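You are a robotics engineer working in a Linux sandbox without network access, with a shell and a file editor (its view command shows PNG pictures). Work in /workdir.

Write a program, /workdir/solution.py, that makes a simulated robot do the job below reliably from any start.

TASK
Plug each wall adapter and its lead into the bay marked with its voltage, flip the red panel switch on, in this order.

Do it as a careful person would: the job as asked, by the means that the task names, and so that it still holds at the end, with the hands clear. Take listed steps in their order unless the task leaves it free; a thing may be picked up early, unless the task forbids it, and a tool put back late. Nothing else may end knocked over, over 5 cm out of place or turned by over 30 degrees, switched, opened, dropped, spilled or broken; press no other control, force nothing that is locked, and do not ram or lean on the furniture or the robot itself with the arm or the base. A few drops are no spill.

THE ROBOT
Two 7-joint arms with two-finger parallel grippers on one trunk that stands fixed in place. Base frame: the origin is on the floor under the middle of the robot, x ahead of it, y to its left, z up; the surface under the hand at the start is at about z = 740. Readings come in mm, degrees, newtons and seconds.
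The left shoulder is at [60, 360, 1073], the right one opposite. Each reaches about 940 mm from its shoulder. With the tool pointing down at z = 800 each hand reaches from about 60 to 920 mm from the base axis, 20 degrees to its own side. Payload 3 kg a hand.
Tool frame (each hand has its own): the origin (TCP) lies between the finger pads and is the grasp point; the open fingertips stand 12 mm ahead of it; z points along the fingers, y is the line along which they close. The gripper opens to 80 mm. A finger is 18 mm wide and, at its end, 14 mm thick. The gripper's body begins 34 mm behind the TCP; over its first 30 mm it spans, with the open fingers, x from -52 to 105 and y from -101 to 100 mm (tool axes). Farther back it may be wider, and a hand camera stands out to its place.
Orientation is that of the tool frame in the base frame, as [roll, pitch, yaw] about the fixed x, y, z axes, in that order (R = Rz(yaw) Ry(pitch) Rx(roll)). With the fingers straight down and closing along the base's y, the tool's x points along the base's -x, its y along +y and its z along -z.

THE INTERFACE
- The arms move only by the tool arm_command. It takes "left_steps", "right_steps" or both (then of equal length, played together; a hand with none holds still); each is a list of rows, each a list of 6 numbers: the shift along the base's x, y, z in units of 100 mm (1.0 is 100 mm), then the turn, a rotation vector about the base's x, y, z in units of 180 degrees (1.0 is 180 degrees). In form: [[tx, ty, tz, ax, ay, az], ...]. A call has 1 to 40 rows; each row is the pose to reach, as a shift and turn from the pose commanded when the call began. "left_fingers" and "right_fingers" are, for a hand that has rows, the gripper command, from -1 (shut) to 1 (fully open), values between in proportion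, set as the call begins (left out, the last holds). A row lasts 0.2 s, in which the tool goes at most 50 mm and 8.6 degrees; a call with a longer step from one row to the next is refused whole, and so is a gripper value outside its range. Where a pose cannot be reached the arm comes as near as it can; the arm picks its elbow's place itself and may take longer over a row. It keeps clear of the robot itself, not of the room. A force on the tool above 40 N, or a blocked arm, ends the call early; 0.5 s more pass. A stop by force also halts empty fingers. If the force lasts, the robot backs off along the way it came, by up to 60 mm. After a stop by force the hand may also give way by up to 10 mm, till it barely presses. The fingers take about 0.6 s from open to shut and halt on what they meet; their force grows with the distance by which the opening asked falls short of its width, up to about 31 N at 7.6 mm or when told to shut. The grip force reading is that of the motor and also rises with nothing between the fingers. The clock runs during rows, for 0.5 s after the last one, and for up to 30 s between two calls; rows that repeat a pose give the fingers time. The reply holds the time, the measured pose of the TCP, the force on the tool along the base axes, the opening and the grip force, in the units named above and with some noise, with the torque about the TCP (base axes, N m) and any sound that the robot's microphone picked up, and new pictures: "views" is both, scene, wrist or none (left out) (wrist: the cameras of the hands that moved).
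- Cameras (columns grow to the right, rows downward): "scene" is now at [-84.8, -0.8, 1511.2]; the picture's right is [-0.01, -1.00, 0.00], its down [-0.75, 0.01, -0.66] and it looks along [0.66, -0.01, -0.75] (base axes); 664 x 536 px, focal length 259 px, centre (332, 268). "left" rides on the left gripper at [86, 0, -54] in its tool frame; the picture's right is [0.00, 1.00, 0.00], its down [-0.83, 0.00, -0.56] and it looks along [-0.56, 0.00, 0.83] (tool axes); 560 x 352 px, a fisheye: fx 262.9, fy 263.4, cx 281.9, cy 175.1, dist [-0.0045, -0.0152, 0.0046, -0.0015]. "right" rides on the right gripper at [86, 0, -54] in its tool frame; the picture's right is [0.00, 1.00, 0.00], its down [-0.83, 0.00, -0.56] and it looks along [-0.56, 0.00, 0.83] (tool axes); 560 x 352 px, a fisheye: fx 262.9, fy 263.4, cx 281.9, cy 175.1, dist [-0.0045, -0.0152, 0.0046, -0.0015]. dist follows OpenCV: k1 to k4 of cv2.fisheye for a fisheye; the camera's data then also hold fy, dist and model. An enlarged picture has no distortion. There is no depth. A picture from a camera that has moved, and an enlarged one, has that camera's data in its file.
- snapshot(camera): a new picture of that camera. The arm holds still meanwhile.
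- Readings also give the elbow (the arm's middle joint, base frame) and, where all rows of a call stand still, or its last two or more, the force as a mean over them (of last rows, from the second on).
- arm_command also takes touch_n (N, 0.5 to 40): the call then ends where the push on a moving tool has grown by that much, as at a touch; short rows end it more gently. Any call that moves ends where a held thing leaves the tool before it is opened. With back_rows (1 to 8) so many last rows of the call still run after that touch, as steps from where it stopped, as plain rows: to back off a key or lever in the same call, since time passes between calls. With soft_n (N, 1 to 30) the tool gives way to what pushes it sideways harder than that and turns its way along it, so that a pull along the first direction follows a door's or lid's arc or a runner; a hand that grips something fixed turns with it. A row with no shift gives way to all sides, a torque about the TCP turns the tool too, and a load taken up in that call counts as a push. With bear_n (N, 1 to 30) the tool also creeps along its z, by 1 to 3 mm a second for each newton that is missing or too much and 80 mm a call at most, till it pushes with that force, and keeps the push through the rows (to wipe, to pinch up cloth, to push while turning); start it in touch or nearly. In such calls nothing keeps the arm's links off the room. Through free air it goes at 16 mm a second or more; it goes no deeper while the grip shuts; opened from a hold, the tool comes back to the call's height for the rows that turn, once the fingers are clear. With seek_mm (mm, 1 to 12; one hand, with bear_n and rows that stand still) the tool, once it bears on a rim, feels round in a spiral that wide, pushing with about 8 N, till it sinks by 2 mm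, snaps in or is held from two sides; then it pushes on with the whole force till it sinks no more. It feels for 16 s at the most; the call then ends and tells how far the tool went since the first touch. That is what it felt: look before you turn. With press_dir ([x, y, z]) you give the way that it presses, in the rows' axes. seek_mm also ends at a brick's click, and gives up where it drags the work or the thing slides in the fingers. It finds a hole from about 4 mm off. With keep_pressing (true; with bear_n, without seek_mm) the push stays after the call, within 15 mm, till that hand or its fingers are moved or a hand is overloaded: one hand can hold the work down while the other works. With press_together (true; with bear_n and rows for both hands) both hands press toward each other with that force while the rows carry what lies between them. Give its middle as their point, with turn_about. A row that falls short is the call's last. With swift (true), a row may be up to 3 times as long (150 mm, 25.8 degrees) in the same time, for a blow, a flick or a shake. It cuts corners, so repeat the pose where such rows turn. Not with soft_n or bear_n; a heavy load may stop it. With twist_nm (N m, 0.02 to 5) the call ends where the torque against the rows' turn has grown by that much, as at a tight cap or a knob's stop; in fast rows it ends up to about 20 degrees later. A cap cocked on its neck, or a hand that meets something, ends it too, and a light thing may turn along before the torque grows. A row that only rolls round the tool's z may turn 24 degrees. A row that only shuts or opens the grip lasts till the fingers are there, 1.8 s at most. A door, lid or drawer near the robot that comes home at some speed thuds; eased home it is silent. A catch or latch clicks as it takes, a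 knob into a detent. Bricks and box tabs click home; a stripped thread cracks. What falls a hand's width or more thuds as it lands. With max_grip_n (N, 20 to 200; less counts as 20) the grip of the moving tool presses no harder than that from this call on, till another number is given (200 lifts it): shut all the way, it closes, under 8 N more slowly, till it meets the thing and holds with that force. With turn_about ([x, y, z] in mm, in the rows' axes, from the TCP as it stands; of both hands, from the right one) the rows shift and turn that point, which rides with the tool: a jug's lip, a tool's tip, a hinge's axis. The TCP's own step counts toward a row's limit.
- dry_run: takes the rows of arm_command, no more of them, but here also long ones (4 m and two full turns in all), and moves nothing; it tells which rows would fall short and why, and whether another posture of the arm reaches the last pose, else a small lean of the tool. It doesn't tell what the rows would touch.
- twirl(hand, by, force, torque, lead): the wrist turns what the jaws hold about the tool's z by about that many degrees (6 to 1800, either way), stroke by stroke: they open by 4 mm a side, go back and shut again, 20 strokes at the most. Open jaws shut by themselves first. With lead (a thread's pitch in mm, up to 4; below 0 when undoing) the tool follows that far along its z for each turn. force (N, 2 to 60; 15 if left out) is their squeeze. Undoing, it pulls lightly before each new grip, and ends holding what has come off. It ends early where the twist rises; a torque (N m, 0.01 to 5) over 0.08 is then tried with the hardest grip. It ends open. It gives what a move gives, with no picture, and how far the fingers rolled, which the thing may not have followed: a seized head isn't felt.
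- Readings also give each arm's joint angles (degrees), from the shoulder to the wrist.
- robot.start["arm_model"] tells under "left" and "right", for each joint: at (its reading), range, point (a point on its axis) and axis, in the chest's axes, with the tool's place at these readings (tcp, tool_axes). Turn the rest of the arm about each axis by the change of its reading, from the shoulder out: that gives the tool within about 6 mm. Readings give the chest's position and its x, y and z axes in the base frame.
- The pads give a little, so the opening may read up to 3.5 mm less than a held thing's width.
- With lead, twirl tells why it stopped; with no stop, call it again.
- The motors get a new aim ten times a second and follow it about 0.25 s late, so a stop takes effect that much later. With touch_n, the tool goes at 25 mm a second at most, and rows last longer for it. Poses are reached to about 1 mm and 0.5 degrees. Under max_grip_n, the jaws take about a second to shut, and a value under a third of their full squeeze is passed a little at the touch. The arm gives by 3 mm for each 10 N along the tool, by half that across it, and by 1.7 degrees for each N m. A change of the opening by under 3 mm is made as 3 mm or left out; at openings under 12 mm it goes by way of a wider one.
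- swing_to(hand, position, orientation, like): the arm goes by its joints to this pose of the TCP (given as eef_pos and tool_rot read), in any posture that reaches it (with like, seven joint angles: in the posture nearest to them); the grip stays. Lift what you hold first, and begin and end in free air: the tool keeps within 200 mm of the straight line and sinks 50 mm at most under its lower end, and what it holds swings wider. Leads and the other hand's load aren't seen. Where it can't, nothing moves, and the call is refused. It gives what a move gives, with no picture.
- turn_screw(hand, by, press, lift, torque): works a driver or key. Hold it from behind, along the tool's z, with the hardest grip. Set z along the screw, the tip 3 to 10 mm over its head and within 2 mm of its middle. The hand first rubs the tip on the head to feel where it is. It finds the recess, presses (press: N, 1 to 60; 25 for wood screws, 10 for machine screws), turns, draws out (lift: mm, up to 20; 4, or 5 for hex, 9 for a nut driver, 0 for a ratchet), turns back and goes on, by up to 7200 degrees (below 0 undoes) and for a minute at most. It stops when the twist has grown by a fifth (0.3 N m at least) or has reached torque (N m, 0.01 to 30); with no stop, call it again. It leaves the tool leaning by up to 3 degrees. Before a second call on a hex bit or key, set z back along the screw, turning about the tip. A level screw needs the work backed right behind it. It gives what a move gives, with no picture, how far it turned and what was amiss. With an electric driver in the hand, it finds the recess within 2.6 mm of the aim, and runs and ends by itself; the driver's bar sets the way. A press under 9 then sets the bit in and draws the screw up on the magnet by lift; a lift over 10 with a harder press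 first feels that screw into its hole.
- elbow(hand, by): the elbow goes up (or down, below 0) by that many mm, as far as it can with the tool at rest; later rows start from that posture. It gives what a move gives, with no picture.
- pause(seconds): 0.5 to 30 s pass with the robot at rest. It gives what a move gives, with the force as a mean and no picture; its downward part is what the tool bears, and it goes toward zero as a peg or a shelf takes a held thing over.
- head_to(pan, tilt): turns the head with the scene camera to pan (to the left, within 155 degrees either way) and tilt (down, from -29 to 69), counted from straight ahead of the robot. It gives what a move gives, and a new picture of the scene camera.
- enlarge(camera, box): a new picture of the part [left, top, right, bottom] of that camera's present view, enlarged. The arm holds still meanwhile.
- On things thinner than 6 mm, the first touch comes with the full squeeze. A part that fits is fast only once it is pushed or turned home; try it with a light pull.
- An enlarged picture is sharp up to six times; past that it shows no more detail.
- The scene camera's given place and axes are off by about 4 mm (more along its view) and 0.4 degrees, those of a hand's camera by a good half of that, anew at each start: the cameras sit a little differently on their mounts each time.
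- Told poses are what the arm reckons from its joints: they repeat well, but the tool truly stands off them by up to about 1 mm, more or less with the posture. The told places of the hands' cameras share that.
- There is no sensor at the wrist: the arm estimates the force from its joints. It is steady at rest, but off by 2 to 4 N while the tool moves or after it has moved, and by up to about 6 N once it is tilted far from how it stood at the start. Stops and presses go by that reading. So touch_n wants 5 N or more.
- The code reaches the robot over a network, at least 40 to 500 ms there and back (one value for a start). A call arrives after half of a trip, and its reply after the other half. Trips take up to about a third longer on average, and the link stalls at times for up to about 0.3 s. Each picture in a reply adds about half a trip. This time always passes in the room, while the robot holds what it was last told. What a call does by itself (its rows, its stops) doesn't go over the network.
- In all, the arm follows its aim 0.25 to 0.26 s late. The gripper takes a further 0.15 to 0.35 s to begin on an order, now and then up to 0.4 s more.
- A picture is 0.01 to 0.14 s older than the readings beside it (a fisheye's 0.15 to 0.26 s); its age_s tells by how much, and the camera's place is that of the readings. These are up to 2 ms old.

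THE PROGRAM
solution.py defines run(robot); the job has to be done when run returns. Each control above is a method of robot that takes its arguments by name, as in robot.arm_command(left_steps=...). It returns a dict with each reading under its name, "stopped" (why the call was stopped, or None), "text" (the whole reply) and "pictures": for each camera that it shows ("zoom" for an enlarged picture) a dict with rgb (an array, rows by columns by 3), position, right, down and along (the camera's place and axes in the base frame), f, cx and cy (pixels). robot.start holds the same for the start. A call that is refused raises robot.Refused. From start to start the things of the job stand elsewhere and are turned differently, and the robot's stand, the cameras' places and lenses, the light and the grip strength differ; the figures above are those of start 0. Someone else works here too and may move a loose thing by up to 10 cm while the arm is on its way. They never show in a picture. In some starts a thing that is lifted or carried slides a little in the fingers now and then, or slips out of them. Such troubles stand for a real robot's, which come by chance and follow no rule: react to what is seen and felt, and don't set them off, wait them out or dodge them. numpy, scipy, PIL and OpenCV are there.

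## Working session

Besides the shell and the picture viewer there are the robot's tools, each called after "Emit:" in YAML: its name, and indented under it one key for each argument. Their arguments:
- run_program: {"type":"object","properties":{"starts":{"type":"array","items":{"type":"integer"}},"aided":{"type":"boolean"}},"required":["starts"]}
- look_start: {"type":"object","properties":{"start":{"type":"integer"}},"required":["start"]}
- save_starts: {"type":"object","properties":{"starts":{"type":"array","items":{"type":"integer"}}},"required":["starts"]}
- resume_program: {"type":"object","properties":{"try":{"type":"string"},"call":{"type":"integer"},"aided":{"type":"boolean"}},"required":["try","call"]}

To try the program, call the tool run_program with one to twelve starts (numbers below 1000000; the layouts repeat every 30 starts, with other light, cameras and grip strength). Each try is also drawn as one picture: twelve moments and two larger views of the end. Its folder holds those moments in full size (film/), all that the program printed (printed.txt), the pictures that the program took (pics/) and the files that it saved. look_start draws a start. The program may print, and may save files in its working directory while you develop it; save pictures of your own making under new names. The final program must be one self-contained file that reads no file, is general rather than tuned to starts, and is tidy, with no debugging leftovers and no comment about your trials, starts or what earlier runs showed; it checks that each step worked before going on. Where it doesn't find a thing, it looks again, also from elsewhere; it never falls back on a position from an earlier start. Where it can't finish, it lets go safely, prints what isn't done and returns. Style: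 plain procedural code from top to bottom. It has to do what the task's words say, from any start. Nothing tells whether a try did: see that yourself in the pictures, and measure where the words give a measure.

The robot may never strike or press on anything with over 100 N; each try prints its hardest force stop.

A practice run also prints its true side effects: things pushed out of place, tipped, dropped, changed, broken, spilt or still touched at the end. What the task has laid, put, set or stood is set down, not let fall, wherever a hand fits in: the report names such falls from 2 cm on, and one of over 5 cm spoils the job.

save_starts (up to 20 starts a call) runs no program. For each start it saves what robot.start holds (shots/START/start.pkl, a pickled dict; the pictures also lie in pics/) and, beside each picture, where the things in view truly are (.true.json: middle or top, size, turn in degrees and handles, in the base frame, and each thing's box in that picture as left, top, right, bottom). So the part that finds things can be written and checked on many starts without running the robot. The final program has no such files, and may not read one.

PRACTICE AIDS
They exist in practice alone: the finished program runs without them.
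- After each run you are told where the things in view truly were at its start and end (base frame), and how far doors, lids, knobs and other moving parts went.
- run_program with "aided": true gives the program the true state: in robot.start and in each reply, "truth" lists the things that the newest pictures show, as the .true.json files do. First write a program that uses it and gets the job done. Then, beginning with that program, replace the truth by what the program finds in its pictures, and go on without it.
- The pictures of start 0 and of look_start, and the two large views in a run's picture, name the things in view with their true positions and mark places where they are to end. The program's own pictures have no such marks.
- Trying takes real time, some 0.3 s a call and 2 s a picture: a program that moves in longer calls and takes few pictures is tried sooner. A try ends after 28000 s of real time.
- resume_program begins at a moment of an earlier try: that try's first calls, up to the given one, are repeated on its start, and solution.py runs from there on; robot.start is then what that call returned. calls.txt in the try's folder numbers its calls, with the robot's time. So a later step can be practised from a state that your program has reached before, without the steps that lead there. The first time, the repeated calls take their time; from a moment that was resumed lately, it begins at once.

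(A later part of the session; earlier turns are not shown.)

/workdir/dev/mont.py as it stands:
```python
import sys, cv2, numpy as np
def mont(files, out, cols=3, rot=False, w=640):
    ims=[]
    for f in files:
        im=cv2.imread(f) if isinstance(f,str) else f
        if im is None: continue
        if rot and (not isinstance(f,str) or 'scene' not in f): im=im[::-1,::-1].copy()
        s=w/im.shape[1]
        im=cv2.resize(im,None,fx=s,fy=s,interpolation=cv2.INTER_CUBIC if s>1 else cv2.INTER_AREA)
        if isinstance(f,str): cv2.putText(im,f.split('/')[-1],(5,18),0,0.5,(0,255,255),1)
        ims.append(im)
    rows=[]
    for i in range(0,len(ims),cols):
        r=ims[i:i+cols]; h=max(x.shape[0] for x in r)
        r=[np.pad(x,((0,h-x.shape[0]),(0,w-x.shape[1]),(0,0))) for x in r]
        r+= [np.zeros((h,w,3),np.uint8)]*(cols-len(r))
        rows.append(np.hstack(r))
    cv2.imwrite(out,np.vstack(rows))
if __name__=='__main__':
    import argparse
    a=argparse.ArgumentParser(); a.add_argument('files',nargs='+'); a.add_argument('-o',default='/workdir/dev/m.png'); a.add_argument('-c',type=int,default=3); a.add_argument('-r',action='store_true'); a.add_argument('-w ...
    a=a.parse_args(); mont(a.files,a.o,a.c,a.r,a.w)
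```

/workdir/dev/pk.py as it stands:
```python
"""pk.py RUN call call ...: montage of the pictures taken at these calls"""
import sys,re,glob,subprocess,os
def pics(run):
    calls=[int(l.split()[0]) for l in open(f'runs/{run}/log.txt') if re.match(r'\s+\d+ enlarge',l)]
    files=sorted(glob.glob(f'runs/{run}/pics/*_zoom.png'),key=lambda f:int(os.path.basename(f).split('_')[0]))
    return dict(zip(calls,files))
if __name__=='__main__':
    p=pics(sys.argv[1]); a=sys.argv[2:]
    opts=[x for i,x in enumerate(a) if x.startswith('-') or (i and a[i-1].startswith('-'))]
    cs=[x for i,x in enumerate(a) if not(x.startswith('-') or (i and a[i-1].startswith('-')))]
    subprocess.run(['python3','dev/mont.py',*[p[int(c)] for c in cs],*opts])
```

Emit:
run_program:
  starts: [32,43,67,72,31,70,69,30,33,66,44,47]

```text
start 32: the program ran to its end; ended at 367 s after 193 calls; force stops 0; side effects: none; picture: runs/012_start32/film.png
truly, at the start (base frame, mm): five volt lead middle [378.0, 166.0, 743.0]; five volt wall adapter middle [492.0, 199.0, 754.0], turned -89.0 degrees; five volt barrel plug middle [510.0, 143.0, 745.0], turned -89.0 degrees; nine volt lead middle [360.0, 379.0, 743.0]; nine volt wall adapter middle [479.0, 368.0, 754.0], turned -111.0 degrees; nine volt barrel plug middle [476.0, 309.0, 745.0], turned -111.0 degrees; twelve volt lead middle [398.0, 51.0, 743.0]; twelve volt wall adapter middle [510.0, 92.0, 754.0], turned -85.0 degrees; twelve volt barrel plug middle [532.0, 38.0, 745.0], turned -85.0 degrees; fifteen volt lead middle [388.0, -142.0, 744.0]; fifteen volt wall adapter middle [507.0, -142.0, 754.0], turned -106.0 degrees; fifteen volt barrel plug middle [509.0, -201.0, 745.0], turned -106.0 degrees; nineteen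 volt lead middle [412.0, -72.0, 743.0]; nineteen volt wall adapter middle [523.0, -27.0, 754.0], turned -84.0 degrees; nineteen volt barrel plug middle [546.0, -81.0, 745.0], turned -84.0 degrees; red panel switch middle [574.0, -237.0, 792.0], turned to -25.0 degrees (shut -25.0, open 25.0)
truly, at the end (base frame, mm): five volt lead middle [378.0, 166.0, 743.0]; five volt wall adapter middle [492.0, 199.0, 754.0], turned -89.0 degrees; five volt barrel plug middle [510.0, 143.0, 745.0], turned -89.0 degrees; nine volt lead middle [311.0, 391.0, 743.0]; nine volt wall adapter middle [445.0, 428.0, 754.0], turned -91.0 degrees; nine volt barrel plug middle [425.0, 371.0, 745.0], turned -83.0 degrees; twelve volt lead middle [357.0, 58.0, 743.0]; twelve volt wall adapter middle [510.0, 92.0, 754.0], turned -85.0 degrees; twelve volt barrel plug middle [444.0, 37.0, 745.0], turned -72.0 degrees; fifteen volt lead middle [453.0, -29.0, 759.0]; fifteen volt wall adapter middle [564.0, -12.0, 780.0], turned -90.0 degrees; fifteen volt barrel plug middle [582.0, -64.0, 780.0], turned -90.0 degrees; nineteen volt lead middle [453.0, -141.0, 759.0]; nineteen volt wall adapter middle [564.0, -124.0, 780.0], turned -91.0 degrees; nineteen volt barrel plug middle [582.0, -176.0, 780.0], turned -91.0 degrees; red panel switch middle [574.0, -237.0, 792.0], turned to -25.0 degrees (shut -25.0, open 25.0)
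truly, parts that move: red panel switch turns from -25 (shut) to 25 (open) degrees: -25 at the start, -25 to -25 on the way, -25 at the end
Trouble with the plug for bay 4 from the switch: the left hand ended 46 mm and 0 degrees off: None
Stopped: the left hand ended 46 mm and 0 degrees off: None
Not done: the switch isn't on

start 43: the program ran to its end; ended at 970 s after 518 calls; force stops 0; side effects: none; picture: runs/012_start43/film.png
truly, at the start (base frame, mm): five volt lead middle [447.0, 55.0, 743.0]; five volt wall adapter middle [554.0, 108.0, 754.0], turned -79.0 degrees; five volt barrel plug middle [582.0, 57.0, 745.0], turned -79.0 degrees; nine volt lead middle [448.0, 236.0, 743.0]; nine volt wall adapter middle [566.0, 251.0, 754.0], turned -99.0 degrees; nine volt barrel plug middle [575.0, 193.0, 745.0], turned -99.0 degrees; twelve volt lead middle [431.0, -49.0, 743.0]; twelve volt wall adapter middle [540.0, -1.0, 754.0], turned -82.0 degrees; twelve volt barrel plug middle [565.0, -54.0, 745.0], turned -82.0 degrees; fifteen volt lead middle [448.0, -237.0, 743.0]; fifteen volt wall adapter middle [566.0, -218.0, 754.0], turned -96.0 degrees; fifteen volt barrel plug middle [577.0, -275.0, 745.0], turned -96.0 degrees; nineteen volt lead middle [425.0, -152.0, 743.0]; nineteen volt wall adapter middle [536.0, -108.0, 754.0], turned -84.0 degrees; nineteen volt barrel plug middle [559.0, -162.0, 745.0], turned -84.0 degrees; red panel switch middle [674.0, -337.0, 792.0], turned to -25.0 degrees (shut -25.0, open 25.0)
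truly, at the end (base frame, mm): five volt lead middle [553.0, 205.0, 759.0]; five volt wall adapter middle [664.0, 224.0, 780.0], turned -90.0 degrees; five volt barrel plug middle [682.0, 172.0, 780.0], turned -90.0 degrees; nine volt lead middle [507.0, 142.0, 751.0]; nine volt wall adapter middle [664.0, 112.0, 780.0], turned -90.0 degrees; nine volt barrel plug middle [542.0, 56.0, 746.0], turned -115.0 degrees; twelve volt lead middle [431.0, -49.0, 743.0]; twelve volt wall adapter middle [540.0, -1.0, 754.0], turned -82.0 degrees; twelve volt barrel plug middle [565.0, -54.0, 745.0], turned -82.0 degrees; fifteen volt lead middle [553.0, -130.0, 759.0]; fifteen volt wall adapter middle [664.0, -112.0, 780.0], turned -90.0 degrees; fifteen volt barrel plug middle [682.0, -164.0, 780.0], turned -90.0 degrees; nineteen volt lead middle [553.0, -242.0, 759.0]; nineteen volt wall adapter middle [664.0, -224.0, 780.0], turned -90.0 degrees; nineteen volt barrel plug middle [682.0, -276.0, 780.0], turned -90.0 degrees; red panel switch middle [674.0, -337.0, 812.0], turned to 24.9 degrees (shut -25.0, open 25.0)
truly, parts that move: red panel switch turns from -25 (shut) to 25 (open) degrees: -25 at the start, -25 to 24.9 on the way, 24.9 at the end
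Trouble with the plug for bay 5 from the switch: it isn't where it was
Trouble with the plug for bay 5 from the switch: it isn't where it was
Trouble with the lead for bay 5 from the switch: no free stretch of it shows
Trouble with the plug for bay 5 from the switch: it isn't where it was
Trouble with the lead for bay 5 from the switch: no free stretch of it shows
Trouble with the plug for bay 5 from the switch: it isn't where it was
Trouble with the lead for bay 5 from the switch: no free stretch of it shows
Trouble with the plug for bay 5 from the switch: it isn't where it was
Trouble with the lead for bay 5 from the switch: no free stretch of it shows
Trouble with the plug for bay 4 from the switch: it doesn't show between the fingers
Trouble with the plug for bay 4 from the switch: it doesn't show between the fingers
Trouble with the plug for bay 5 from the switch: it isn't where it was
Trouble with the plug for bay 5 from the switch: it isn't where it was
Trouble with the plug for bay 5 from the switch: it isn't where it was
Trouble with the lead for bay 5 from the switch: no free stretch of it shows
Trouble with the plug for bay 5 from the switch: it isn't where it was
Trouble with the lead for bay 5 from the switch: no free stretch of it shows
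Trouble with the plug for bay 5 from the switch: it isn't where it was
Trouble with the lead for bay 5 from the switch: no free stretch of it shows
Trouble with the plug for bay 5 from the switch: it isn't where it was
Trouble with the lead for bay 5 from the switch: no free stretch of it shows
LIMIT; plugged 6
Done: all is plugged in and the switch is on

start 67: the program ran to its end; ended at 602 s after 309 calls; force stops 0; side effects: none; picture: runs/012_start67/film.png
truly, at the start (base frame, mm): five volt lead middle [498.0, 200.0, 743.0]; five volt wall adapter middle [615.0, 221.0, 754.0], turned -95.0 degrees; five volt barrel plug middle [628.0, 164.0, 745.0], turned -95.0 degrees; nine volt lead middle [504.0, 301.0, 743.0]; nine volt wall adapter middle [619.0, 331.0, 754.0], turned -91.0 degrees; nine volt barrel plug middle [635.0, 275.0, 745.0], turned -91.0 degrees; twelve volt lead middle [445.0, 62.0, 743.0]; twelve volt wall adapter middle [559.0, 98.0, 754.0], turned -88.0 degrees; twelve volt barrel plug middle [578.0, 42.0, 745.0], turned -88.0 degrees; fifteen volt lead middle [489.0, -137.0, 743.0]; fifteen volt wall adapter middle [606.0, -161.0, 754.0], turned -117.0 degrees; fifteen volt barrel plug middle [596.0, -219.0, 745.0], turned -117.0 degrees; nineteen volt lead middle [452.0, -45.0, 743.0]; nineteen volt wall adapter middle [564.0, -5.0, 754.0], turned -86.0 degrees; nineteen volt barrel plug middle [585.0, -60.0, 745.0], turned -86.0 degrees; red panel switch middle [674.0, -237.0, 792.0], turned to -25.0 degrees (shut -25.0, open 25.0)
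truly, at the end (base frame, mm): five volt lead middle [554.0, 307.0, 759.0]; five volt wall adapter middle [664.0, 324.0, 780.0], turned -90.0 degrees; five volt barrel plug middle [682.0, 272.0, 780.0], turned -91.0 degrees; nine volt lead middle [554.0, 196.0, 759.0]; nine volt wall adapter middle [665.0, 212.0, 780.0], turned -90.0 degrees; nine volt barrel plug middle [682.0, 160.0, 780.0], turned -90.0 degrees; twelve volt lead middle [553.0, 82.0, 759.0]; twelve volt wall adapter middle [664.0, 100.0, 780.0], turned -90.0 degrees; twelve volt barrel plug middle [682.0, 48.0, 780.0], turned -90.0 degrees; fifteen volt lead middle [555.0, -24.0, 759.0]; fifteen volt wall adapter middle [664.0, -12.0, 780.0], turned -90.0 degrees; fifteen volt barrel plug middle [682.0, -64.0, 780.0], turned -91.0 degrees; nineteen volt lead middle [553.0, -141.0, 759.0]; nineteen volt wall adapter middle [664.0, -124.0, 780.0], turned -90.0 degrees; nineteen volt barrel plug middle [682.0, -176.0, 780.0], turned -90.0 degrees; red panel switch middle [674.0, -237.0, 812.0], turned to 24.9 degrees (shut -25.0, open 25.0)
truly, parts that move: red panel switch turns from -25 (shut) to 25 (open) degrees: -25 at the start, -25 to 24.9 on the way, 24.9 at the end
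Done: all is plugged in and the switch is on

start 72: the program ran to its end; ended at 579 s after 351 calls; force stops 0; side effects: none; picture: runs/012_start72/film.png
truly, at the start (base frame, mm): five volt lead middle [463.0, 181.0, 743.0]; five volt wall adapter middle [579.0, 207.0, 754.0], turned -93.0 degrees; five volt barrel plug middle [593.0, 150.0, 745.0], turned -93.0 degrees; nine volt lead middle [346.0, 252.0, 739.0]; nine volt wall adapter middle [452.0, 304.0, 754.0], turned -79.0 degrees; nine volt barrel plug middle [480.0, 253.0, 745.0], turned -79.0 degrees; twelve volt lead middle [486.0, 78.0, 743.0]; twelve volt wall adapter middle [603.0, 102.0, 754.0], turned -94.0 degrees; twelve volt barrel plug middle [617.0, 45.0, 745.0], turned -94.0 degrees; fifteen volt lead middle [423.0, -129.0, 743.0]; fifteen volt wall adapter middle [541.0, -121.0, 754.0], turned -102.0 degrees; fifteen volt barrel plug middle [547.0, -180.0, 745.0], turned -102.0 degrees; nineteen volt lead middle [479.0, -30.0, 743.0]; nineteen volt wall adapter middle [595.0, -7.0, 754.0], turned -94.0 degrees; nineteen volt barrel plug middle [609.0, -64.0, 745.0], turned -94.0 degrees; red panel switch middle [674.0, -237.0, 792.0], turned to -25.0 degrees (shut -25.0, open 25.0)
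truly, at the end (base frame, mm): five volt lead middle [553.0, 306.0, 759.0]; five volt wall adapter middle [664.0, 324.0, 780.0], turned -90.0 degrees; five volt barrel plug middle [682.0, 272.0, 780.0], turned -90.0 degrees; nine volt lead middle [554.0, 196.0, 759.0]; nine volt wall adapter middle [665.0, 212.0, 780.0], turned -90.0 degrees; nine volt barrel plug middle [682.0, 160.0, 780.0], turned -90.0 degrees; twelve volt lead middle [553.0, 82.0, 759.0]; twelve volt wall adapter middle [664.0, 100.0, 780.0], turned -90.0 degrees; twelve volt barrel plug middle [682.0, 48.0, 780.0], turned -90.0 degrees; fifteen volt lead middle [554.0, -26.0, 759.0]; fifteen volt wall adapter middle [664.0, -12.0, 780.0], turned -90.0 degrees; fifteen volt barrel plug middle [682.0, -64.0, 780.0], turned -90.0 degrees; nineteen volt lead middle [553.0, -140.0, 759.0]; nineteen volt wall adapter middle [664.0, -124.0, 780.0], turned -90.0 degrees; nineteen volt barrel plug middle [682.0, -176.0, 780.0], turned -91.0 degrees; red panel switch middle [674.0, -237.0, 812.0], turned to 24.9 degrees (shut -25.0, open 25.0)
truly, parts that move: red panel switch turns from -25 (shut) to 25 (open) degrees: -25 at the start, -25 to 24.9 on the way, 24.9 at the end
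Trouble with the adapter for bay 2 from the switch: it slipped out of the fingers
Trouble with the adapter for bay 2 from the switch: it slipped out of the fingers
Done: all is plugged in and the switch is on

start 31: the program ran to its end; ended at 504 s after 312 calls; force stops 0; side effects: none; picture: runs/012_start31/film.png
truly, at the start (base frame, mm): five volt lead middle [419.0, 170.0, 743.0]; five volt wall adapter middle [534.0, 200.0, 754.0], turned -91.0 degrees; five volt barrel plug middle [551.0, 144.0, 745.0], turned -91.0 degrees; nine volt lead middle [478.0, 277.0, 743.0]; nine volt wall adapter middle [563.0, 360.0, 754.0], turned -61.0 degrees; nine volt barrel plug middle [605.0, 320.0, 745.0], turned -61.0 degrees; twelve volt lead middle [501.0, 58.0, 743.0]; twelve volt wall adapter middle [614.0, 95.0, 754.0], turned -87.0 degrees; twelve volt barrel plug middle [635.0, 40.0, 745.0], turned -87.0 degrees; fifteen volt lead middle [489.0, -163.0, 744.0]; fifteen volt wall adapter middle [613.0, -178.0, 754.0], turned -113.0 degrees; fifteen volt barrel plug middle [597.0, -234.0, 745.0], turned -107.0 degrees; nineteen volt lead middle [475.0, -117.0, 744.0]; nineteen volt wall adapter middle [579.0, -58.0, 754.0], turned -76.0 degrees; nineteen volt barrel plug middle [609.0, -108.0, 745.0], turned -76.0 degrees; red panel switch middle [674.0, -237.0, 792.0], turned to -25.0 degrees (shut -25.0, open 25.0)
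truly, at the end (base frame, mm): five volt lead middle [553.0, 305.0, 760.0]; five volt wall adapter middle [665.0, 324.0, 780.0], turned -90.0 degrees; five volt barrel plug middle [682.0, 272.0, 780.0], turned -91.0 degrees; nine volt lead middle [553.0, 195.0, 759.0]; nine volt wall adapter middle [664.0, 212.0, 780.0], turned -90.0 degrees; nine volt barrel plug middle [682.0, 160.0, 780.0], turned -89.0 degrees; twelve volt lead middle [553.0, 81.0, 758.0]; twelve volt wall adapter middle [664.0, 99.0, 780.0], turned -90.0 degrees; twelve volt barrel plug middle [682.0, 48.0, 779.0], turned -89.0 degrees; fifteen volt lead middle [557.0, -56.0, 772.0]; fifteen volt wall adapter middle [664.0, -12.0, 780.0], turned -90.0 degrees; fifteen volt barrel plug middle [682.0, -64.0, 780.0], turned -91.0 degrees; nineteen volt lead middle [569.0, -110.0, 758.0]; nineteen volt wall adapter middle [664.0, -124.0, 780.0], turned -90.0 degrees; nineteen volt barrel plug middle [682.0, -176.0, 780.0], turned -90.0 degrees; red panel switch middle [674.0, -237.0, 812.0], turned to 24.9 degrees (shut -25.0, open 25.0)
truly, parts that move: red panel switch turns from -25 (shut) to 25 (open) degrees: -25 at the start, -25 to 24.9 on the way, 24.9 at the end
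Done: all is plugged in and the switch is on

start 70: the program ran to its end; ended at 863 s after 575 calls; force stops 0; side effects: none; picture: runs/012_start70/film.png
truly, at the start (base frame, mm): five volt lead middle [504.0, 124.0, 743.0]; five volt wall adapter middle [614.0, 170.0, 754.0], turned -83.0 degrees; five volt barrel plug middle [639.0, 117.0, 745.0], turned -83.0 degrees; nine volt lead middle [411.0, 268.0, 743.0]; nine volt wall adapter middle [528.0, 288.0, 754.0], turned -96.0 degrees; nine volt barrel plug middle [540.0, 230.0, 745.0], turned -96.0 degrees; twelve volt lead middle [463.0, -2.0, 743.0]; twelve volt wall adapter middle [569.0, 53.0, 754.0], turned -78.0 degrees; twelve volt barrel plug middle [597.0, 2.0, 745.0], turned -78.0 degrees; fifteen volt lead middle [478.0, -251.0, 743.0]; fifteen volt wall adapter middle [592.0, -218.0, 754.0], turned -89.0 degrees; fifteen volt barrel plug middle [610.0, -274.0, 745.0], turned -89.0 degrees; nineteen volt lead middle [509.0, -193.0, 744.0]; nineteen volt wall adapter middle [579.0, -97.0, 754.0], turned -52.0 degrees; nineteen volt barrel plug middle [628.0, -132.0, 745.0], turned -52.0 degrees; red panel switch middle [674.0, -287.0, 792.0], turned to -25.0 degrees (shut -25.0, open 25.0)
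truly, at the end (base frame, mm): five volt lead middle [553.0, 254.0, 759.0]; five volt wall adapter middle [664.0, 274.0, 780.0], turned -90.0 degrees; five volt barrel plug middle [682.0, 222.0, 780.0], turned -90.0 degrees; nine volt lead middle [553.0, 146.0, 759.0]; nine volt wall adapter middle [664.0, 162.0, 780.0], turned -90.0 degrees; nine volt barrel plug middle [682.0, 110.0, 780.0], turned -89.0 degrees; twelve volt lead middle [553.0, 31.0, 759.0]; twelve volt wall adapter middle [664.0, 49.0, 780.0], turned -90.0 degrees; twelve volt barrel plug middle [682.0, -2.0, 780.0], turned -90.0 degrees; fifteen volt lead middle [441.0, -229.0, 744.0]; fifteen volt wall adapter middle [562.0, -187.0, 759.0], turned -97.0 degrees; fifteen volt barrel plug middle [545.0, -337.0, 746.0], turned -105.0 degrees; nineteen volt lead middle [515.0, -178.0, 755.0]; nineteen volt wall adapter middle [664.0, -173.0, 780.0], turned -92.0 degrees; nineteen volt barrel plug middle [550.0, -218.0, 745.0], turned -156.0 degrees; red panel switch middle [674.0, -287.0, 792.0], turned to -25.0 degrees (shut -25.0, open 25.0)
truly, parts that move: red panel switch turns from -25 (shut) to 25 (open) degrees: -25 at the start, -25 to -25 on the way, -25 at the end
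Trouble with the plug for bay 1 from the switch: it doesn't show between the fingers
Trouble with the plug for bay 1 from the switch: it doesn't show between the fingers
Trouble with the lead for bay 1 from the switch: the fingers met something on the way down
Trouble with the lead for bay 1 from the switch: the fingers met something on the way down
Trouble with the lead for bay 1 from the switch: the fingers met something on the way down
Trouble with the adapter for bay 2 from the switch: it slipped out of the fingers
Trouble with the lead for bay 1 from the switch: the fingers met something on the way down
Trouble with the lead for bay 1 from the switch: no free stretch of it shows
Trouble with the lead for bay 1 from the switch: no free stretch of it shows
Trouble with the lead for bay 1 from the switch: no free stretch of it shows
Trouble with the lead for bay 1 from the switch: no free stretch of it shows
Trouble with the lead for bay 1 from the switch: no free stretch of it shows
Trouble with the lead for bay 1 from the switch: no free stretch of it shows
Trouble with the lead for bay 1 from the switch: no free stretch of it shows
Trouble with the lead for bay 1 from the switch: the fingers met something on the way down
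Trouble with the lead for bay 1 from the switch: no free stretch of it shows
Trouble with the lead for bay 1 from the switch: the fingers met something on the way down
Trouble with the lead for bay 1 from the switch: the fingers met something on the way down
Trouble with the lead for bay 1 from the switch: the fingers met something on the way down
Trouble with the lead for bay 1 from the switch: no free stretch of it shows
Trouble with the lead for bay 1 from the switch: the fingers met something on the way down
Trouble with the lead for bay 1 from the switch: the fingers met something on the way down
Trouble with the lead for bay 1 from the switch: no free stretch of it shows
Trouble with the lead for bay 1 from the switch: no free stretch of it shows
Trouble with the lead for bay 1 from the switch: no free stretch of it shows
Trouble with the lead for bay 1 from the switch: the fingers met something on the way down
Trouble with the lead for bay 1 from the switch: the fingers met something on the way down
Trouble with the lead for bay 1 from the switch: the fingers met something on the way down
Trouble with the lead for bay 1 from the switch: no free stretch of it shows
Not done: the switch isn't on

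start 69: the program ran to its end; ended at 557 s after 310 calls; force stops 0; side effects: none; picture: runs/012_start69/film.png
truly, at the start (base frame, mm): five volt lead middle [481.0, 158.0, 743.0]; five volt wall adapter middle [579.0, 202.0, 754.0], turned -66.0 degrees; five volt barrel plug middle [618.0, 158.0, 745.0], turned -66.0 degrees; nine volt lead middle [482.0, 376.0, 743.0]; nine volt wall adapter middle [600.0, 378.0, 754.0], turned -105.0 degrees; nine volt barrel plug middle [603.0, 319.0, 745.0], turned -105.0 degrees; twelve volt lead middle [409.0, 79.0, 743.0]; twelve volt wall adapter middle [526.0, 101.0, 754.0], turned -95.0 degrees; twelve volt barrel plug middle [539.0, 44.0, 745.0], turned -95.0 degrees; fifteen volt lead middle [466.0, -229.0, 743.0]; fifteen volt wall adapter middle [539.0, -136.0, 754.0], turned -54.0 degrees; fifteen volt barrel plug middle [587.0, -170.0, 745.0], turned -54.0 degrees; nineteen volt lead middle [480.0, -30.0, 743.0]; nineteen volt wall adapter middle [596.0, -6.0, 754.0], turned -93.0 degrees; nineteen volt barrel plug middle [610.0, -62.0, 745.0], turned -93.0 degrees; red panel switch middle [674.0, -237.0, 792.0], turned to -25.0 degrees (shut -25.0, open 25.0)
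truly, at the end (base frame, mm): five volt lead middle [551.0, 298.0, 762.0]; five volt wall adapter middle [664.0, 323.0, 780.0], turned -88.0 degrees; five volt barrel plug middle [682.0, 272.0, 780.0], turned -90.0 degrees; nine volt lead middle [554.0, 198.0, 757.0]; nine volt wall adapter middle [664.0, 212.0, 779.0], turned -90.0 degrees; nine volt barrel plug middle [682.0, 160.0, 779.0], turned -89.0 degrees; twelve volt lead middle [553.0, 82.0, 760.0]; twelve volt wall adapter middle [664.0, 100.0, 780.0], turned -90.0 degrees; twelve volt barrel plug middle [682.0, 48.0, 780.0], turned -91.0 degrees; fifteen volt lead middle [553.0, -30.0, 760.0]; fifteen volt wall adapter middle [664.0, -12.0, 780.0], turned -90.0 degrees; fifteen volt barrel plug middle [682.0, -64.0, 780.0], turned -90.0 degrees; nineteen volt lead middle [553.0, -141.0, 759.0]; nineteen volt wall adapter middle [664.0, -124.0, 780.0], turned -90.0 degrees; nineteen volt barrel plug middle [682.0, -176.0, 780.0], turned -90.0 degrees; red panel switch middle [674.0, -237.0, 812.0], turned to 24.9 degrees (shut -25.0, open 25.0)
truly, parts that move: red panel switch turns from -25 (shut) to 25 (open) degrees: -25 at the start, -25 to 24.9 on the way, 24.9 at the end
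Trouble with the adapter for bay 5 from the switch: it slipped out of the fingers
Done: all is plugged in and the switch is on

start 30: the program ran to its end; ended at 506 s after 313 calls; force stops 0; side effects: none; picture: runs/012_start30/film.png
truly, at the start (base frame, mm): five volt lead middle [434.0, 205.0, 743.0]; five volt wall adapter middle [553.0, 208.0, 754.0], turned -104.0 degrees; five volt barrel plug middle [556.0, 149.0, 745.0], turned -104.0 degrees; nine volt lead middle [449.0, 331.0, 743.0]; nine volt wall adapter middle [563.0, 362.0, 754.0], turned -90.0 degrees; nine volt barrel plug middle [581.0, 306.0, 745.0], turned -90.0 degrees; twelve volt lead middle [432.0, 35.0, 744.0]; twelve volt wall adapter middle [538.0, 88.0, 754.0], turned -79.0 degrees; twelve volt barrel plug middle [566.0, 36.0, 746.0], turned -79.0 degrees; fifteen volt lead middle [483.0, -204.0, 743.0]; fifteen volt wall adapter middle [601.0, -193.0, 754.0], turned -100.0 degrees; fifteen volt barrel plug middle [609.0, -251.0, 745.0], turned -100.0 degrees; nineteen volt lead middle [490.0, -14.0, 744.0]; nineteen volt wall adapter middle [608.0, -30.0, 754.0], turned -113.0 degrees; nineteen volt barrel plug middle [603.0, -88.0, 745.0], turned -113.0 degrees; red panel switch middle [674.0, -237.0, 792.0], turned to -25.0 degrees (shut -25.0, open 25.0)
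truly, at the end (base frame, mm): five volt lead middle [553.0, 305.0, 759.0]; five volt wall adapter middle [664.0, 324.0, 780.0], turned -90.0 degrees; five volt barrel plug middle [682.0, 272.0, 780.0], turned -90.0 degrees; nine volt lead middle [553.0, 195.0, 759.0]; nine volt wall adapter middle [664.0, 212.0, 780.0], turned -90.0 degrees; nine volt barrel plug middle [682.0, 160.0, 780.0], turned -89.0 degrees; twelve volt lead middle [629.0, 34.0, 783.0]; twelve volt wall adapter middle [664.0, 100.0, 779.0], turned -90.0 degrees; twelve volt barrel plug middle [682.0, 48.0, 780.0], turned -91.0 degrees; fifteen volt lead middle [564.0, -4.0, 761.0]; fifteen volt wall adapter middle [664.0, -12.0, 780.0], turned -90.0 degrees; fifteen volt barrel plug middle [682.0, -64.0, 780.0], turned -91.0 degrees; nineteen volt lead middle [598.0, -93.0, 768.0]; nineteen volt wall adapter middle [664.0, -124.0, 780.0], turned -90.0 degrees; nineteen volt barrel plug middle [682.0, -176.0, 780.0], turned -90.0 degrees; red panel switch middle [674.0, -237.0, 812.0], turned to 24.9 degrees (shut -25.0, open 25.0)
truly, parts that move: red panel switch turns from -25 (shut) to 25 (open) degrees: -25 at the start, -25 to 24.9 on the way, 24.9 at the end
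Done: all is plugged in and the switch is on

start 33: the program ran to its end; ended at 549 s after 337 calls; force stops 0; side effects: none; picture: runs/012_start33/film.png
truly, at the start (base frame, mm): five volt lead middle [425.0, 300.0, 743.0]; five volt wall adapter middle [544.0, 311.0, 754.0], turned -100.0 degrees; five volt barrel plug middle [551.0, 253.0, 745.0], turned -100.0 degrees; nine volt lead middle [443.0, 391.0, 743.0]; nine volt wall adapter middle [541.0, 457.0, 754.0], turned -71.0 degrees; nine volt barrel plug middle [576.0, 410.0, 745.0], turned -71.0 degrees; twelve volt lead middle [438.0, 174.0, 743.0]; twelve volt wall adapter middle [554.0, 196.0, 754.0], turned -95.0 degrees; twelve volt barrel plug middle [568.0, 139.0, 745.0], turned -95.0 degrees; fifteen volt lead middle [435.0, -148.0, 743.0]; fifteen volt wall adapter middle [540.0, -91.0, 754.0], turned -77.0 degrees; fifteen volt barrel plug middle [569.0, -142.0, 745.0], turned -77.0 degrees; nineteen volt lead middle [451.0, -4.0, 743.0]; nineteen volt wall adapter middle [544.0, 70.0, 754.0], turned -67.0 degrees; nineteen volt barrel plug middle [582.0, 26.0, 745.0], turned -67.0 degrees; red panel switch middle [624.0, -137.0, 792.0], turned to -25.0 degrees (shut -25.0, open 25.0)
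truly, at the end (base frame, mm): five volt lead middle [504.0, 404.0, 758.0]; five volt wall adapter middle [615.0, 424.0, 780.0], turned -90.0 degrees; five volt barrel plug middle [632.0, 372.0, 780.0], turned -90.0 degrees; nine volt lead middle [504.0, 296.0, 759.0]; nine volt wall adapter middle [614.0, 312.0, 780.0], turned -90.0 degrees; nine volt barrel plug middle [632.0, 260.0, 780.0], turned -90.0 degrees; twelve volt lead middle [503.0, 182.0, 759.0]; twelve volt wall adapter middle [614.0, 199.0, 780.0], turned -90.0 degrees; twelve volt barrel plug middle [632.0, 148.0, 780.0], turned -90.0 degrees; fifteen volt lead middle [503.0, 70.0, 759.0]; fifteen volt wall adapter middle [614.0, 88.0, 780.0], turned -90.0 degrees; fifteen volt barrel plug middle [632.0, 36.0, 780.0], turned -90.0 degrees; nineteen volt lead middle [503.0, -46.0, 758.0]; nineteen volt wall adapter middle [614.0, -25.0, 780.0], turned -89.0 degrees; nineteen volt barrel plug middle [632.0, -76.0, 780.0], turned -90.0 degrees; red panel switch middle [624.0, -137.0, 812.0], turned to 24.9 degrees (shut -25.0, open 25.0)
truly, parts that move: red panel switch turns from -25 (shut) to 25 (open) degrees: -25 at the start, -25 to 24.9 on the way, 24.9 at the end
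Trouble with the adapter for bay 4 from the switch: it slipped out of the fingers
Trouble with the adapter for bay 5 from the switch: it slipped out of the fingers
Done: all is plugged in and the switch is on

start 66: the program ran to its end; ended at 627 s after 325 calls; force stops 0; side effects: none; picture: runs/012_start66/film.png
truly, at the start (base frame, mm): five volt lead middle [378.0, 118.0, 743.0]; five volt wall adapter middle [492.0, 153.0, 754.0], turned -88.0 degrees; five volt barrel plug middle [511.0, 98.0, 745.0], turned -88.0 degrees; nine volt lead middle [414.0, 330.0, 743.0]; nine volt wall adapter middle [527.0, 294.0, 754.0], turned -123.0 degrees; nine volt barrel plug middle [512.0, 237.0, 745.0], turned -123.0 degrees; twelve volt lead middle [459.0, 26.0, 743.0]; twelve volt wall adapter middle [575.0, 51.0, 754.0], turned -94.0 degrees; twelve volt barrel plug middle [589.0, -6.0, 745.0], turned -94.0 degrees; fifteen volt lead middle [435.0, -252.0, 743.0]; fifteen volt wall adapter middle [553.0, -261.0, 754.0], turned -110.0 degrees; fifteen volt barrel plug middle [551.0, -319.0, 745.0], turned -110.0 degrees; nineteen volt lead middle [379.0, -154.0, 743.0]; nineteen volt wall adapter middle [485.0, -100.0, 754.0], turned -79.0 degrees; nineteen volt barrel plug middle [513.0, -151.0, 745.0], turned -79.0 degrees; red panel switch middle [624.0, -287.0, 792.0], turned to -25.0 degrees (shut -25.0, open 25.0)
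truly, at the end (base frame, mm): five volt lead middle [503.0, 256.0, 759.0]; five volt wall adapter middle [615.0, 274.0, 780.0], turned -90.0 degrees; five volt barrel plug middle [632.0, 222.0, 780.0], turned -90.0 degrees; nine volt lead middle [504.0, 146.0, 760.0]; nine volt wall adapter middle [614.0, 162.0, 780.0], turned -90.0 degrees; nine volt barrel plug middle [632.0, 110.0, 781.0], turned -91.0 degrees; twelve volt lead middle [503.0, 31.0, 759.0]; twelve volt wall adapter middle [614.0, 50.0, 780.0], turned -90.0 degrees; twelve volt barrel plug middle [632.0, -2.0, 780.0], turned -90.0 degrees; fifteen volt lead middle [503.0, -80.0, 759.0]; fifteen volt wall adapter middle [614.0, -62.0, 780.0], turned -90.0 degrees; fifteen volt barrel plug middle [632.0, -114.0, 780.0], turned -90.0 degrees; nineteen volt lead middle [503.0, -193.0, 759.0]; nineteen volt wall adapter middle [614.0, -174.0, 780.0], turned -90.0 degrees; nineteen volt barrel plug middle [632.0, -226.0, 780.0], turned -90.0 degrees; red panel switch middle [624.0, -287.0, 812.0], turned to 24.9 degrees (shut -25.0, open 25.0)
truly, parts that move: red panel switch turns from -25 (shut) to 25 (open) degrees: -25 at the start, -25 to 24.9 on the way, 24.9 at the end
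Done: all is plugged in and the switch is on

start 44: the program ran to its end; ended at 455 s after 296 calls; force stops 0; side effects: none; picture: runs/012_start44/film.png
truly, at the start (base frame, mm): five volt lead middle [532.0, 120.0, 743.0]; five volt wall adapter middle [642.0, 164.0, 754.0], turned -84.0 degrees; five volt barrel plug middle [666.0, 110.0, 745.0], turned -84.0 degrees; nine volt lead middle [551.0, 234.0, 743.0]; nine volt wall adapter middle [637.0, 316.0, 754.0], turned -62.0 degrees; nine volt barrel plug middle [679.0, 274.0, 745.0], turned -62.0 degrees; twelve volt lead middle [495.0, 20.0, 743.0]; twelve volt wall adapter middle [612.0, 43.0, 754.0], turned -94.0 degrees; twelve volt barrel plug middle [625.0, -14.0, 745.0], turned -94.0 degrees; fifteen volt lead middle [531.0, -219.0, 743.0]; fifteen volt wall adapter middle [647.0, -195.0, 754.0], turned -94.0 degrees; fifteen volt barrel plug middle [661.0, -252.0, 745.0], turned -94.0 degrees; nineteen volt lead middle [533.0, -123.0, 743.0]; nineteen volt wall adapter middle [644.0, -82.0, 754.0], turned -85.0 degrees; nineteen volt barrel plug middle [667.0, -136.0, 745.0], turned -85.0 degrees; red panel switch middle [724.0, -287.0, 792.0], turned to -25.0 degrees (shut -25.0, open 25.0)
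truly, at the end (base frame, mm): five volt lead middle [603.0, 256.0, 759.0]; five volt wall adapter middle [714.0, 274.0, 780.0], turned -90.0 degrees; five volt barrel plug middle [732.0, 222.0, 780.0], turned -90.0 degrees; nine volt lead middle [603.0, 147.0, 759.0]; nine volt wall adapter middle [714.0, 162.0, 780.0], turned -90.0 degrees; nine volt barrel plug middle [732.0, 110.0, 780.0], turned -91.0 degrees; twelve volt lead middle [603.0, 32.0, 760.0]; twelve volt wall adapter middle [714.0, 50.0, 780.0], turned -90.0 degrees; twelve volt barrel plug middle [732.0, -2.0, 780.0], turned -90.0 degrees; fifteen volt lead middle [603.0, -79.0, 759.0]; fifteen volt wall adapter middle [714.0, -62.0, 780.0], turned -90.0 degrees; fifteen volt barrel plug middle [732.0, -114.0, 780.0], turned -90.0 degrees; nineteen volt lead middle [603.0, -193.0, 759.0]; nineteen volt wall adapter middle [714.0, -174.0, 780.0], turned -90.0 degrees; nineteen volt barrel plug middle [732.0, -226.0, 780.0], turned -90.0 degrees; red panel switch middle [724.0, -287.0, 812.0], turned to 24.9 degrees (shut -25.0, open 25.0)
truly, parts that move: red panel switch turns from -25 (shut) to 25 (open) degrees: -25 at the start, -25 to 24.9 on the way, 24.9 at the end
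Done: all is plugged in and the switch is on

start 47: the program ran to its end; ended at 489 s after 304 calls; force stops 0; side effects: none; picture: runs/012_start47/film.png
truly, at the start (base frame, mm): five volt lead middle [452.0, 133.0, 743.0]; five volt wall adapter middle [569.0, 154.0, 754.0], turned -95.0 degrees; five volt barrel plug middle [581.0, 96.0, 745.0], turned -95.0 degrees; nine volt lead middle [366.0, 227.0, 742.0]; nine volt wall adapter middle [478.0, 268.0, 754.0], turned -85.0 degrees; nine volt barrel plug middle [500.0, 214.0, 745.0], turned -85.0 degrees; twelve volt lead middle [447.0, 6.0, 743.0]; twelve volt wall adapter middle [559.0, 46.0, 754.0], turned -86.0 degrees; twelve volt barrel plug middle [581.0, -8.0, 745.0], turned -86.0 degrees; fifteen volt lead middle [447.0, -171.0, 744.0]; fifteen volt wall adapter middle [563.0, -204.0, 754.0], turned -124.0 degrees; fifteen volt barrel plug middle [544.0, -261.0, 745.0], turned -113.0 degrees; nineteen volt lead middle [466.0, -144.0, 744.0]; nineteen volt wall adapter middle [562.0, -75.0, 754.0], turned -70.0 degrees; nineteen volt barrel plug middle [599.0, -121.0, 745.0], turned -70.0 degrees; red panel switch middle [674.0, -287.0, 792.0], turned to -25.0 degrees (shut -25.0, open 25.0)
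truly, at the end (base frame, mm): five volt lead middle [553.0, 255.0, 759.0]; five volt wall adapter middle [664.0, 274.0, 780.0], turned -90.0 degrees; five volt barrel plug middle [682.0, 222.0, 780.0], turned -90.0 degrees; nine volt lead middle [553.0, 146.0, 759.0]; nine volt wall adapter middle [664.0, 162.0, 780.0], turned -90.0 degrees; nine volt barrel plug middle [682.0, 110.0, 780.0], turned -90.0 degrees; twelve volt lead middle [553.0, 31.0, 759.0]; twelve volt wall adapter middle [664.0, 50.0, 780.0], turned -90.0 degrees; twelve volt barrel plug middle [682.0, -2.0, 780.0], turned -90.0 degrees; fifteen volt lead middle [558.0, -106.0, 773.0]; fifteen volt wall adapter middle [664.0, -62.0, 780.0], turned -90.0 degrees; fifteen volt barrel plug middle [682.0, -114.0, 780.0], turned -90.0 degrees; nineteen volt lead middle [564.0, -166.0, 759.0]; nineteen volt wall adapter middle [664.0, -174.0, 780.0], turned -90.0 degrees; nineteen volt barrel plug middle [682.0, -226.0, 780.0], turned -90.0 degrees; red panel switch middle [674.0, -287.0, 812.0], turned to 24.9 degrees (shut -25.0, open 25.0)
truly, parts that move: red panel switch turns from -25 (shut) to 25 (open) degrees: -25 at the start, -25 to 24.9 on the way, 24.9 at the end
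Done: all is plugged in and the switch is on
```

```bash
cd /workdir; python3 dev/lg.py 012_start32 175 200 -q | cut -c1-230; python3 dev/lg.py 012_start43 -j | cut -c1-170 | sed 's/ for [0-9]*$//' | sed -n 10,24p;  python3 dev/lg.py 012_start70 -j | cut -c1-170 | sed 's/ for [0-9]*$//' | head -32
```

```text
175 t332 arm l (-158.1 664.4 760.4 y-0.0 l30.4 r-0.8) F [-0.4 -3.8 -0.6] w 41.8 q [-107 67 59 153 -142 38 -111] {touch_n: 9} off [0.8 0.1 0.5] 0.0
176 t333 arm l (-158.6 664.3 760.3 y-0.0 l30.4 r-0.8) F [-1.0 -3.1 -0.4] w 52.8 q [-107 67 59 154 -142 38 -111] {f}
177 t336 arm l (-158.7 664.4 935.4 y0.1 l30.4 r-0.9) F [1.5 -3.4 -1.8] w 52.8 q [-162 9 135 152 -132 -11 -73] off [-0.1 0.1 0.4] 0.1
178 t340 swi l (25.7 636.9 1039.3 y-0.1 l15.0 r0.1) F [0.4 -2.4 -1.3] w 52.8 q [-82 84 107 123 -85 89 -137]
SV@180 A9(-151 664 -0)
JOB (P9 (False,)) for 5
181 t344 swi l (-124.2 548.1 935.3 y-20.2 l25.3 r0.0) F [0.7 -1.1 -0.3] w 52.8 q [-106 59 96 159 -90 43 -138]
182 t346 arm l (-124.5 547.1 817.8 y-20.3 l24.6 r0.1) F [0.1 -3.5 -1.2] w 17.8 q [-91 62 71 153 -116 40 -125] {f} off [-0.4 -0.5 0. ] 0.4
183 enlarge
184 t348 arm l (-123.0 547.6 789.0 y-22.2 l24.6 r0.1) F [2.0 -2.5 0.0] w 17.8 q [-87 64 65 150 -121 38 -125] off [ 0.1 -0.7 -0.8] 0.4
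185 t351 arm l (-122.7 547.8 755.7 y-22.1 l24.5 r0.1) F [2.9 -2.8 0.8] w 17.8 q [-84 68 60 148 -127 39 -124] {touch_n: 9} off [ 0.4 -0.5 -0.1] 0.5
186 t352 arm l (-122.7 547.8 755.7 y-22.1 l24.5 r0.1) F [3.0 -2.8 0.8] w 9.8 q [-84 68 60 148 -127 39 -124] {f}
187 enlarge
TAKEN P9 (-118.0 546.5 745.6 y-22.1 l-0.0 r0.0) grip (-4.6 0.0 10.0 y0.0 l24.5 r-0.0) was (-118.0 546.3 745.6 y-22.0 l-0.0 r0.0)
SPOT (-170.0 610.0 745.6 y0.0 l-0.0 r0.0)
188 t356 arm l (-174.6 609.3 792.7 y0.1 l24.4 r-0.2) F [0.8 -3.6 1.1] w 9.8 q [-104 62 68 160 -128 45 -107] off [-0. -0.7 0. ] 0.2
189 t358 arm l (-174.4 608.7 755.8 y0.1 l24.0 r-0.3) F [0.3 -1.6 -0.1] w 9.8 q [-99 65 61 157 -135 46 -105] {touch_n: 9} off [ 0.2 -0.6 -0.6] 0.4
190 t360 arm l (-174.4 608.6 755.9 y0.1 l24.0 r-0.3) F [0.3 -1.5 0.2] w 17.9 q [-99 65 61 157 -135 46 -105] {f}
191 t363 arm l (-174.2 608.0 888.7 y0.1 l23.8 r-0.5) F [-0.3 -2.7 -1.2] w 17.9 q [-132 1 125 148 -164 -9 -22] off [ 0.2 -0.6 -46.3] 0.3
!! plug for bay 4: the left hand ended 46 mm and 0 degrees off: None
192 t364 arm l (-174.0 608.0 888.4 y-0.1 l23.8 r-0.4) F [-0.5 -3.0 -1.0] w 17.9 q [-132 1 125 148 -164 -9 -22] {f}
193 t367 arm l (-173.9 607.2 888.8 y-0.2 l23.7 r-0.8) F [1.2 -2.1 0.3] w 17.9 q [-127 1 118 148 -158 -9 -30] off [ 0.1 -0.8 -46.2] 0.5
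!! Stopped: the left hand ended 46 mm and 0 degrees off: None

SV@165 P9(-150 610 5)  -> A5 IN
SV@183 A5*(-30 0 -0) P5(-111 393 -12)  -> P5 IN
SV@205 P5(-278 524 92)  -> P5 IN
!! plug for bay 5: it isnt where it was
SV@217  -> P5 IN
!! plug for bay 5: it isnt where it was
SV@229  -> L5 aside
!! lead for bay 5: no free stretch of it shows
SV@241  -> P5 IN
!! plug for bay 5: it isnt where it was
SV@253  -> L5 aside
!! lead for bay 5: no free stretch of it shows
SV@265  -> P5 IN
!! plug for bay 5: it isnt where it was
SV@281  -> L5 aside
SV@22 A19(-114 190 38) A15(-102 69 1) A12(-125 340 12) A9(-166 575 -6) A5(-80 458 7) P19(-66 156 37) P15(-82 13 2) P12(-96 289 11) P9(-152 517 -4) P5(-55 405 8)  -> P15 a
SV@36 P15(-150 -50 -1)  -> A15 aside
SV@50 A15(-151 6 0)  -> P19 aside
SV@64 P19(-145 59 -35)  -> A19 IN
SV@82 A19*(-30 0 -0)  -> P19 IN
!! plug for bay 1: it doesnt show between the fingers
SV@104  -> P19 IN
!! plug for bay 1: it doesnt show between the fingers
SV@126 P19(-143 62 -65)  -> L19 aside
SV@138 A15(-148 6 -14) P19(-143 64 -72)  -> L19 aside
!! lead for bay 1: the fingers met something on the way down
SV@149 P19(-144 65 -62)  -> L19 aside
!! lead for bay 1: the fingers met something on the way down
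SV@160  -> L19 aside
!! lead for bay 1: the fingers met something on the way down
SV@171  -> A15 IN
!! adapter for bay 2: it slipped out of the fingers
SV@184 A15(-126 104 -10)  -> A9 aside
SV@198 A9(-151 665 -1)  -> P9 aside
SV@212 P9(-147 611 3)  -> A5 IN
SV@230 A5*(-30 0 -0) P5(-55 403 0)  -> L19 aside
!! lead for bay 1: the fingers met something on the way down
SV@241  -> L19 aside
!! lead for bay 1: no free stretch of it shows
SV@249  -> L19 aside
!! lead for bay 1: no free stretch of it shows
SV@257  -> L19 aside
!! lead for bay 1: no free stretch of it shows
SV@265  -> P5 IN
SV@283 P5*(-10 0 -0)  -> L19 aside
!! lead for bay 1: no free stretch of it shows
SV@291  -> L19 aside
```

```bash
cd /workdir && python3 dev/lg.py 012_start43 183 206 | cut -c1-200; python3 dev/pk.py 012_start43 202 -c 1 -w 900; cp dev/m.png dev/m2.png; python3 dev/sv.py R 012_start70 64 82 104 126 138 171 184 241 012_start30 22 64 100 137 
```

```text
SV@183 A5*(-30 0 -0) P5(-111 393 -12)
JOB (P5 (True,)) for 5
184 t343 swi l (-117.1 394.3 934.9 y-11.7 l25.0 r-0.2) F [1.1 0.1 0.5] w 52.9
185 t344 arm l (-116.5 393.9 817.7 y-11.9 l24.8 r0.4) F [1.0 0.1 -0.5] w 17.7 {f} off [ 0.3 -0.3 -0.1] 0.4
186 enlarge
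187 t346 arm l (-116.1 394.7 789.4 y-13.2 l24.8 r0.4) F [2.5 1.5 -1.1] w 17.7 off [ 0.6 0.8 -0.4] 0.4
188 t349 arm l (-116.5 393.8 755.6 y-13.2 l24.8 r0.4) F [0.7 -0.7 0.8] w 17.7 {touch_n: 9} off [ 0.2 -0.1 -0.2] 0.4
189 t350 arm l (-116.5 393.9 755.7 y-13.2 l24.9 r0.4) F [1.9 0.4 1.0] w 9.9 {f}
190 enlarge
TAKEN P5 (-111.9 392.9 745.6 y-13.0 l-0.0 r0.0) grip (-6.1 -0.3 10.0 y-0.2 l24.9 r0.5) was (-111.3 392.7 745.6 y-13.1 l-0.0 r0.0)
191 t355 arm l (-78.6 508.5 792.7 y-0.3 l25.2 r0.7) F [0.8 0.9 -1.5] w 9.9 off [-0. -0.2 0. ] 0.3
192 enlarge
HOLD P5 (-73.9 509.2 782.6 y-0.0 l0.3 r0.3) grip (-6.1 -0.5 10.0 y-0.2 l24.9 r0.5)
193 t358 arm l (-33.0 508.1 790.4 y-0.3 l25.1 r0.7) F [1.4 0.6 -0.3] w 9.9 off [ 0.6 -0.4 0.4] 0.3
194 t360 arm l (-23.0 508.4 790.2 y-0.3 l25.0 r0.7) F [-5.6 -0.5 1.3] w 9.9 {touch_n: 11} off [-1.4 -0.1 0.2] 0.2
195 t362 arm l (-16.4 508.4 790.3 y-0.3 l25.0 r0.6) F [-5.2 1.1 -1.4] w 9.9 {touch_n: 38} [heard: snap] off [-1.8 0. 0.1] 0.1
196 t363 arm l (-16.4 508.4 790.2 y-0.3 l25.1 r0.6) F [1.5 -0.2 -2.6] w 9.9 {touch_n: 38} off [ 0. 0. -0.1] 0.1
197 t365 arm l (-16.4 508.4 790.2 y-0.3 l25.2 r0.6) F [1.0 0.6 -2.5] w 17.9 {f}
198 t367 arm l (-16.2 508.7 935.1 y-0.3 l25.1 r0.7) F [2.0 1.5 -1.9] w 17.9 off [0.2 0.3 0.1] 0.1
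199 t369 swi l (-73.5 738.0 1039.6 y-0.2 l15.3 r-0.1) F [1.8 0.7 -0.5] w 17.9
202 t374 swi l (-129.8 350.3 940.1 y0.1 l10.1 r0.0) F [-0.1 1.7 1.0] w 17.9
203 t376 arm l (-130.0 350.0 940.2 y0.1 l10.1 r-0.1) F [-0.1 1.5 1.3] w 80.0 {f} off [0. 0. 0.2] 0.2
204 enlarge
205 t380 swi l (-72.7 736.8 1039.9 y-0.1 l15.1 r0.1) F [0.8 -0.4 0.2] w 80.0
SV@205 P5(-278 524 92)
JOB (P5 (True,)) for 5
206 t385 swi l (-277.9 518.1 934.9 y91.6 l25.0 r-0.1) F [1.6 -0.1 -1.0] w 80.0Traceback (most recent call last):
  File "/workdir/dev/pk.py", line 11, in <module>
    subprocess.run(['python3','dev/mont.py',*[p[int(c)] for c in cs],*opts])
                                              ~^^^^^^^^
KeyError: 202
Traceback (most recent call last):
  File "/workdir/dev/sv.py", line 26, in <module>
    else: ims.append(plan(run,int(a),ys))
                     ~~~~^^^^^^^^^^^^^^^
  File "/workdir/dev/sv.py", line 15, in plan
    j=load(p[c]); cam=P.camera(j,cal['frame'],cal['mount'])
           ~^^^
KeyError: 136
```

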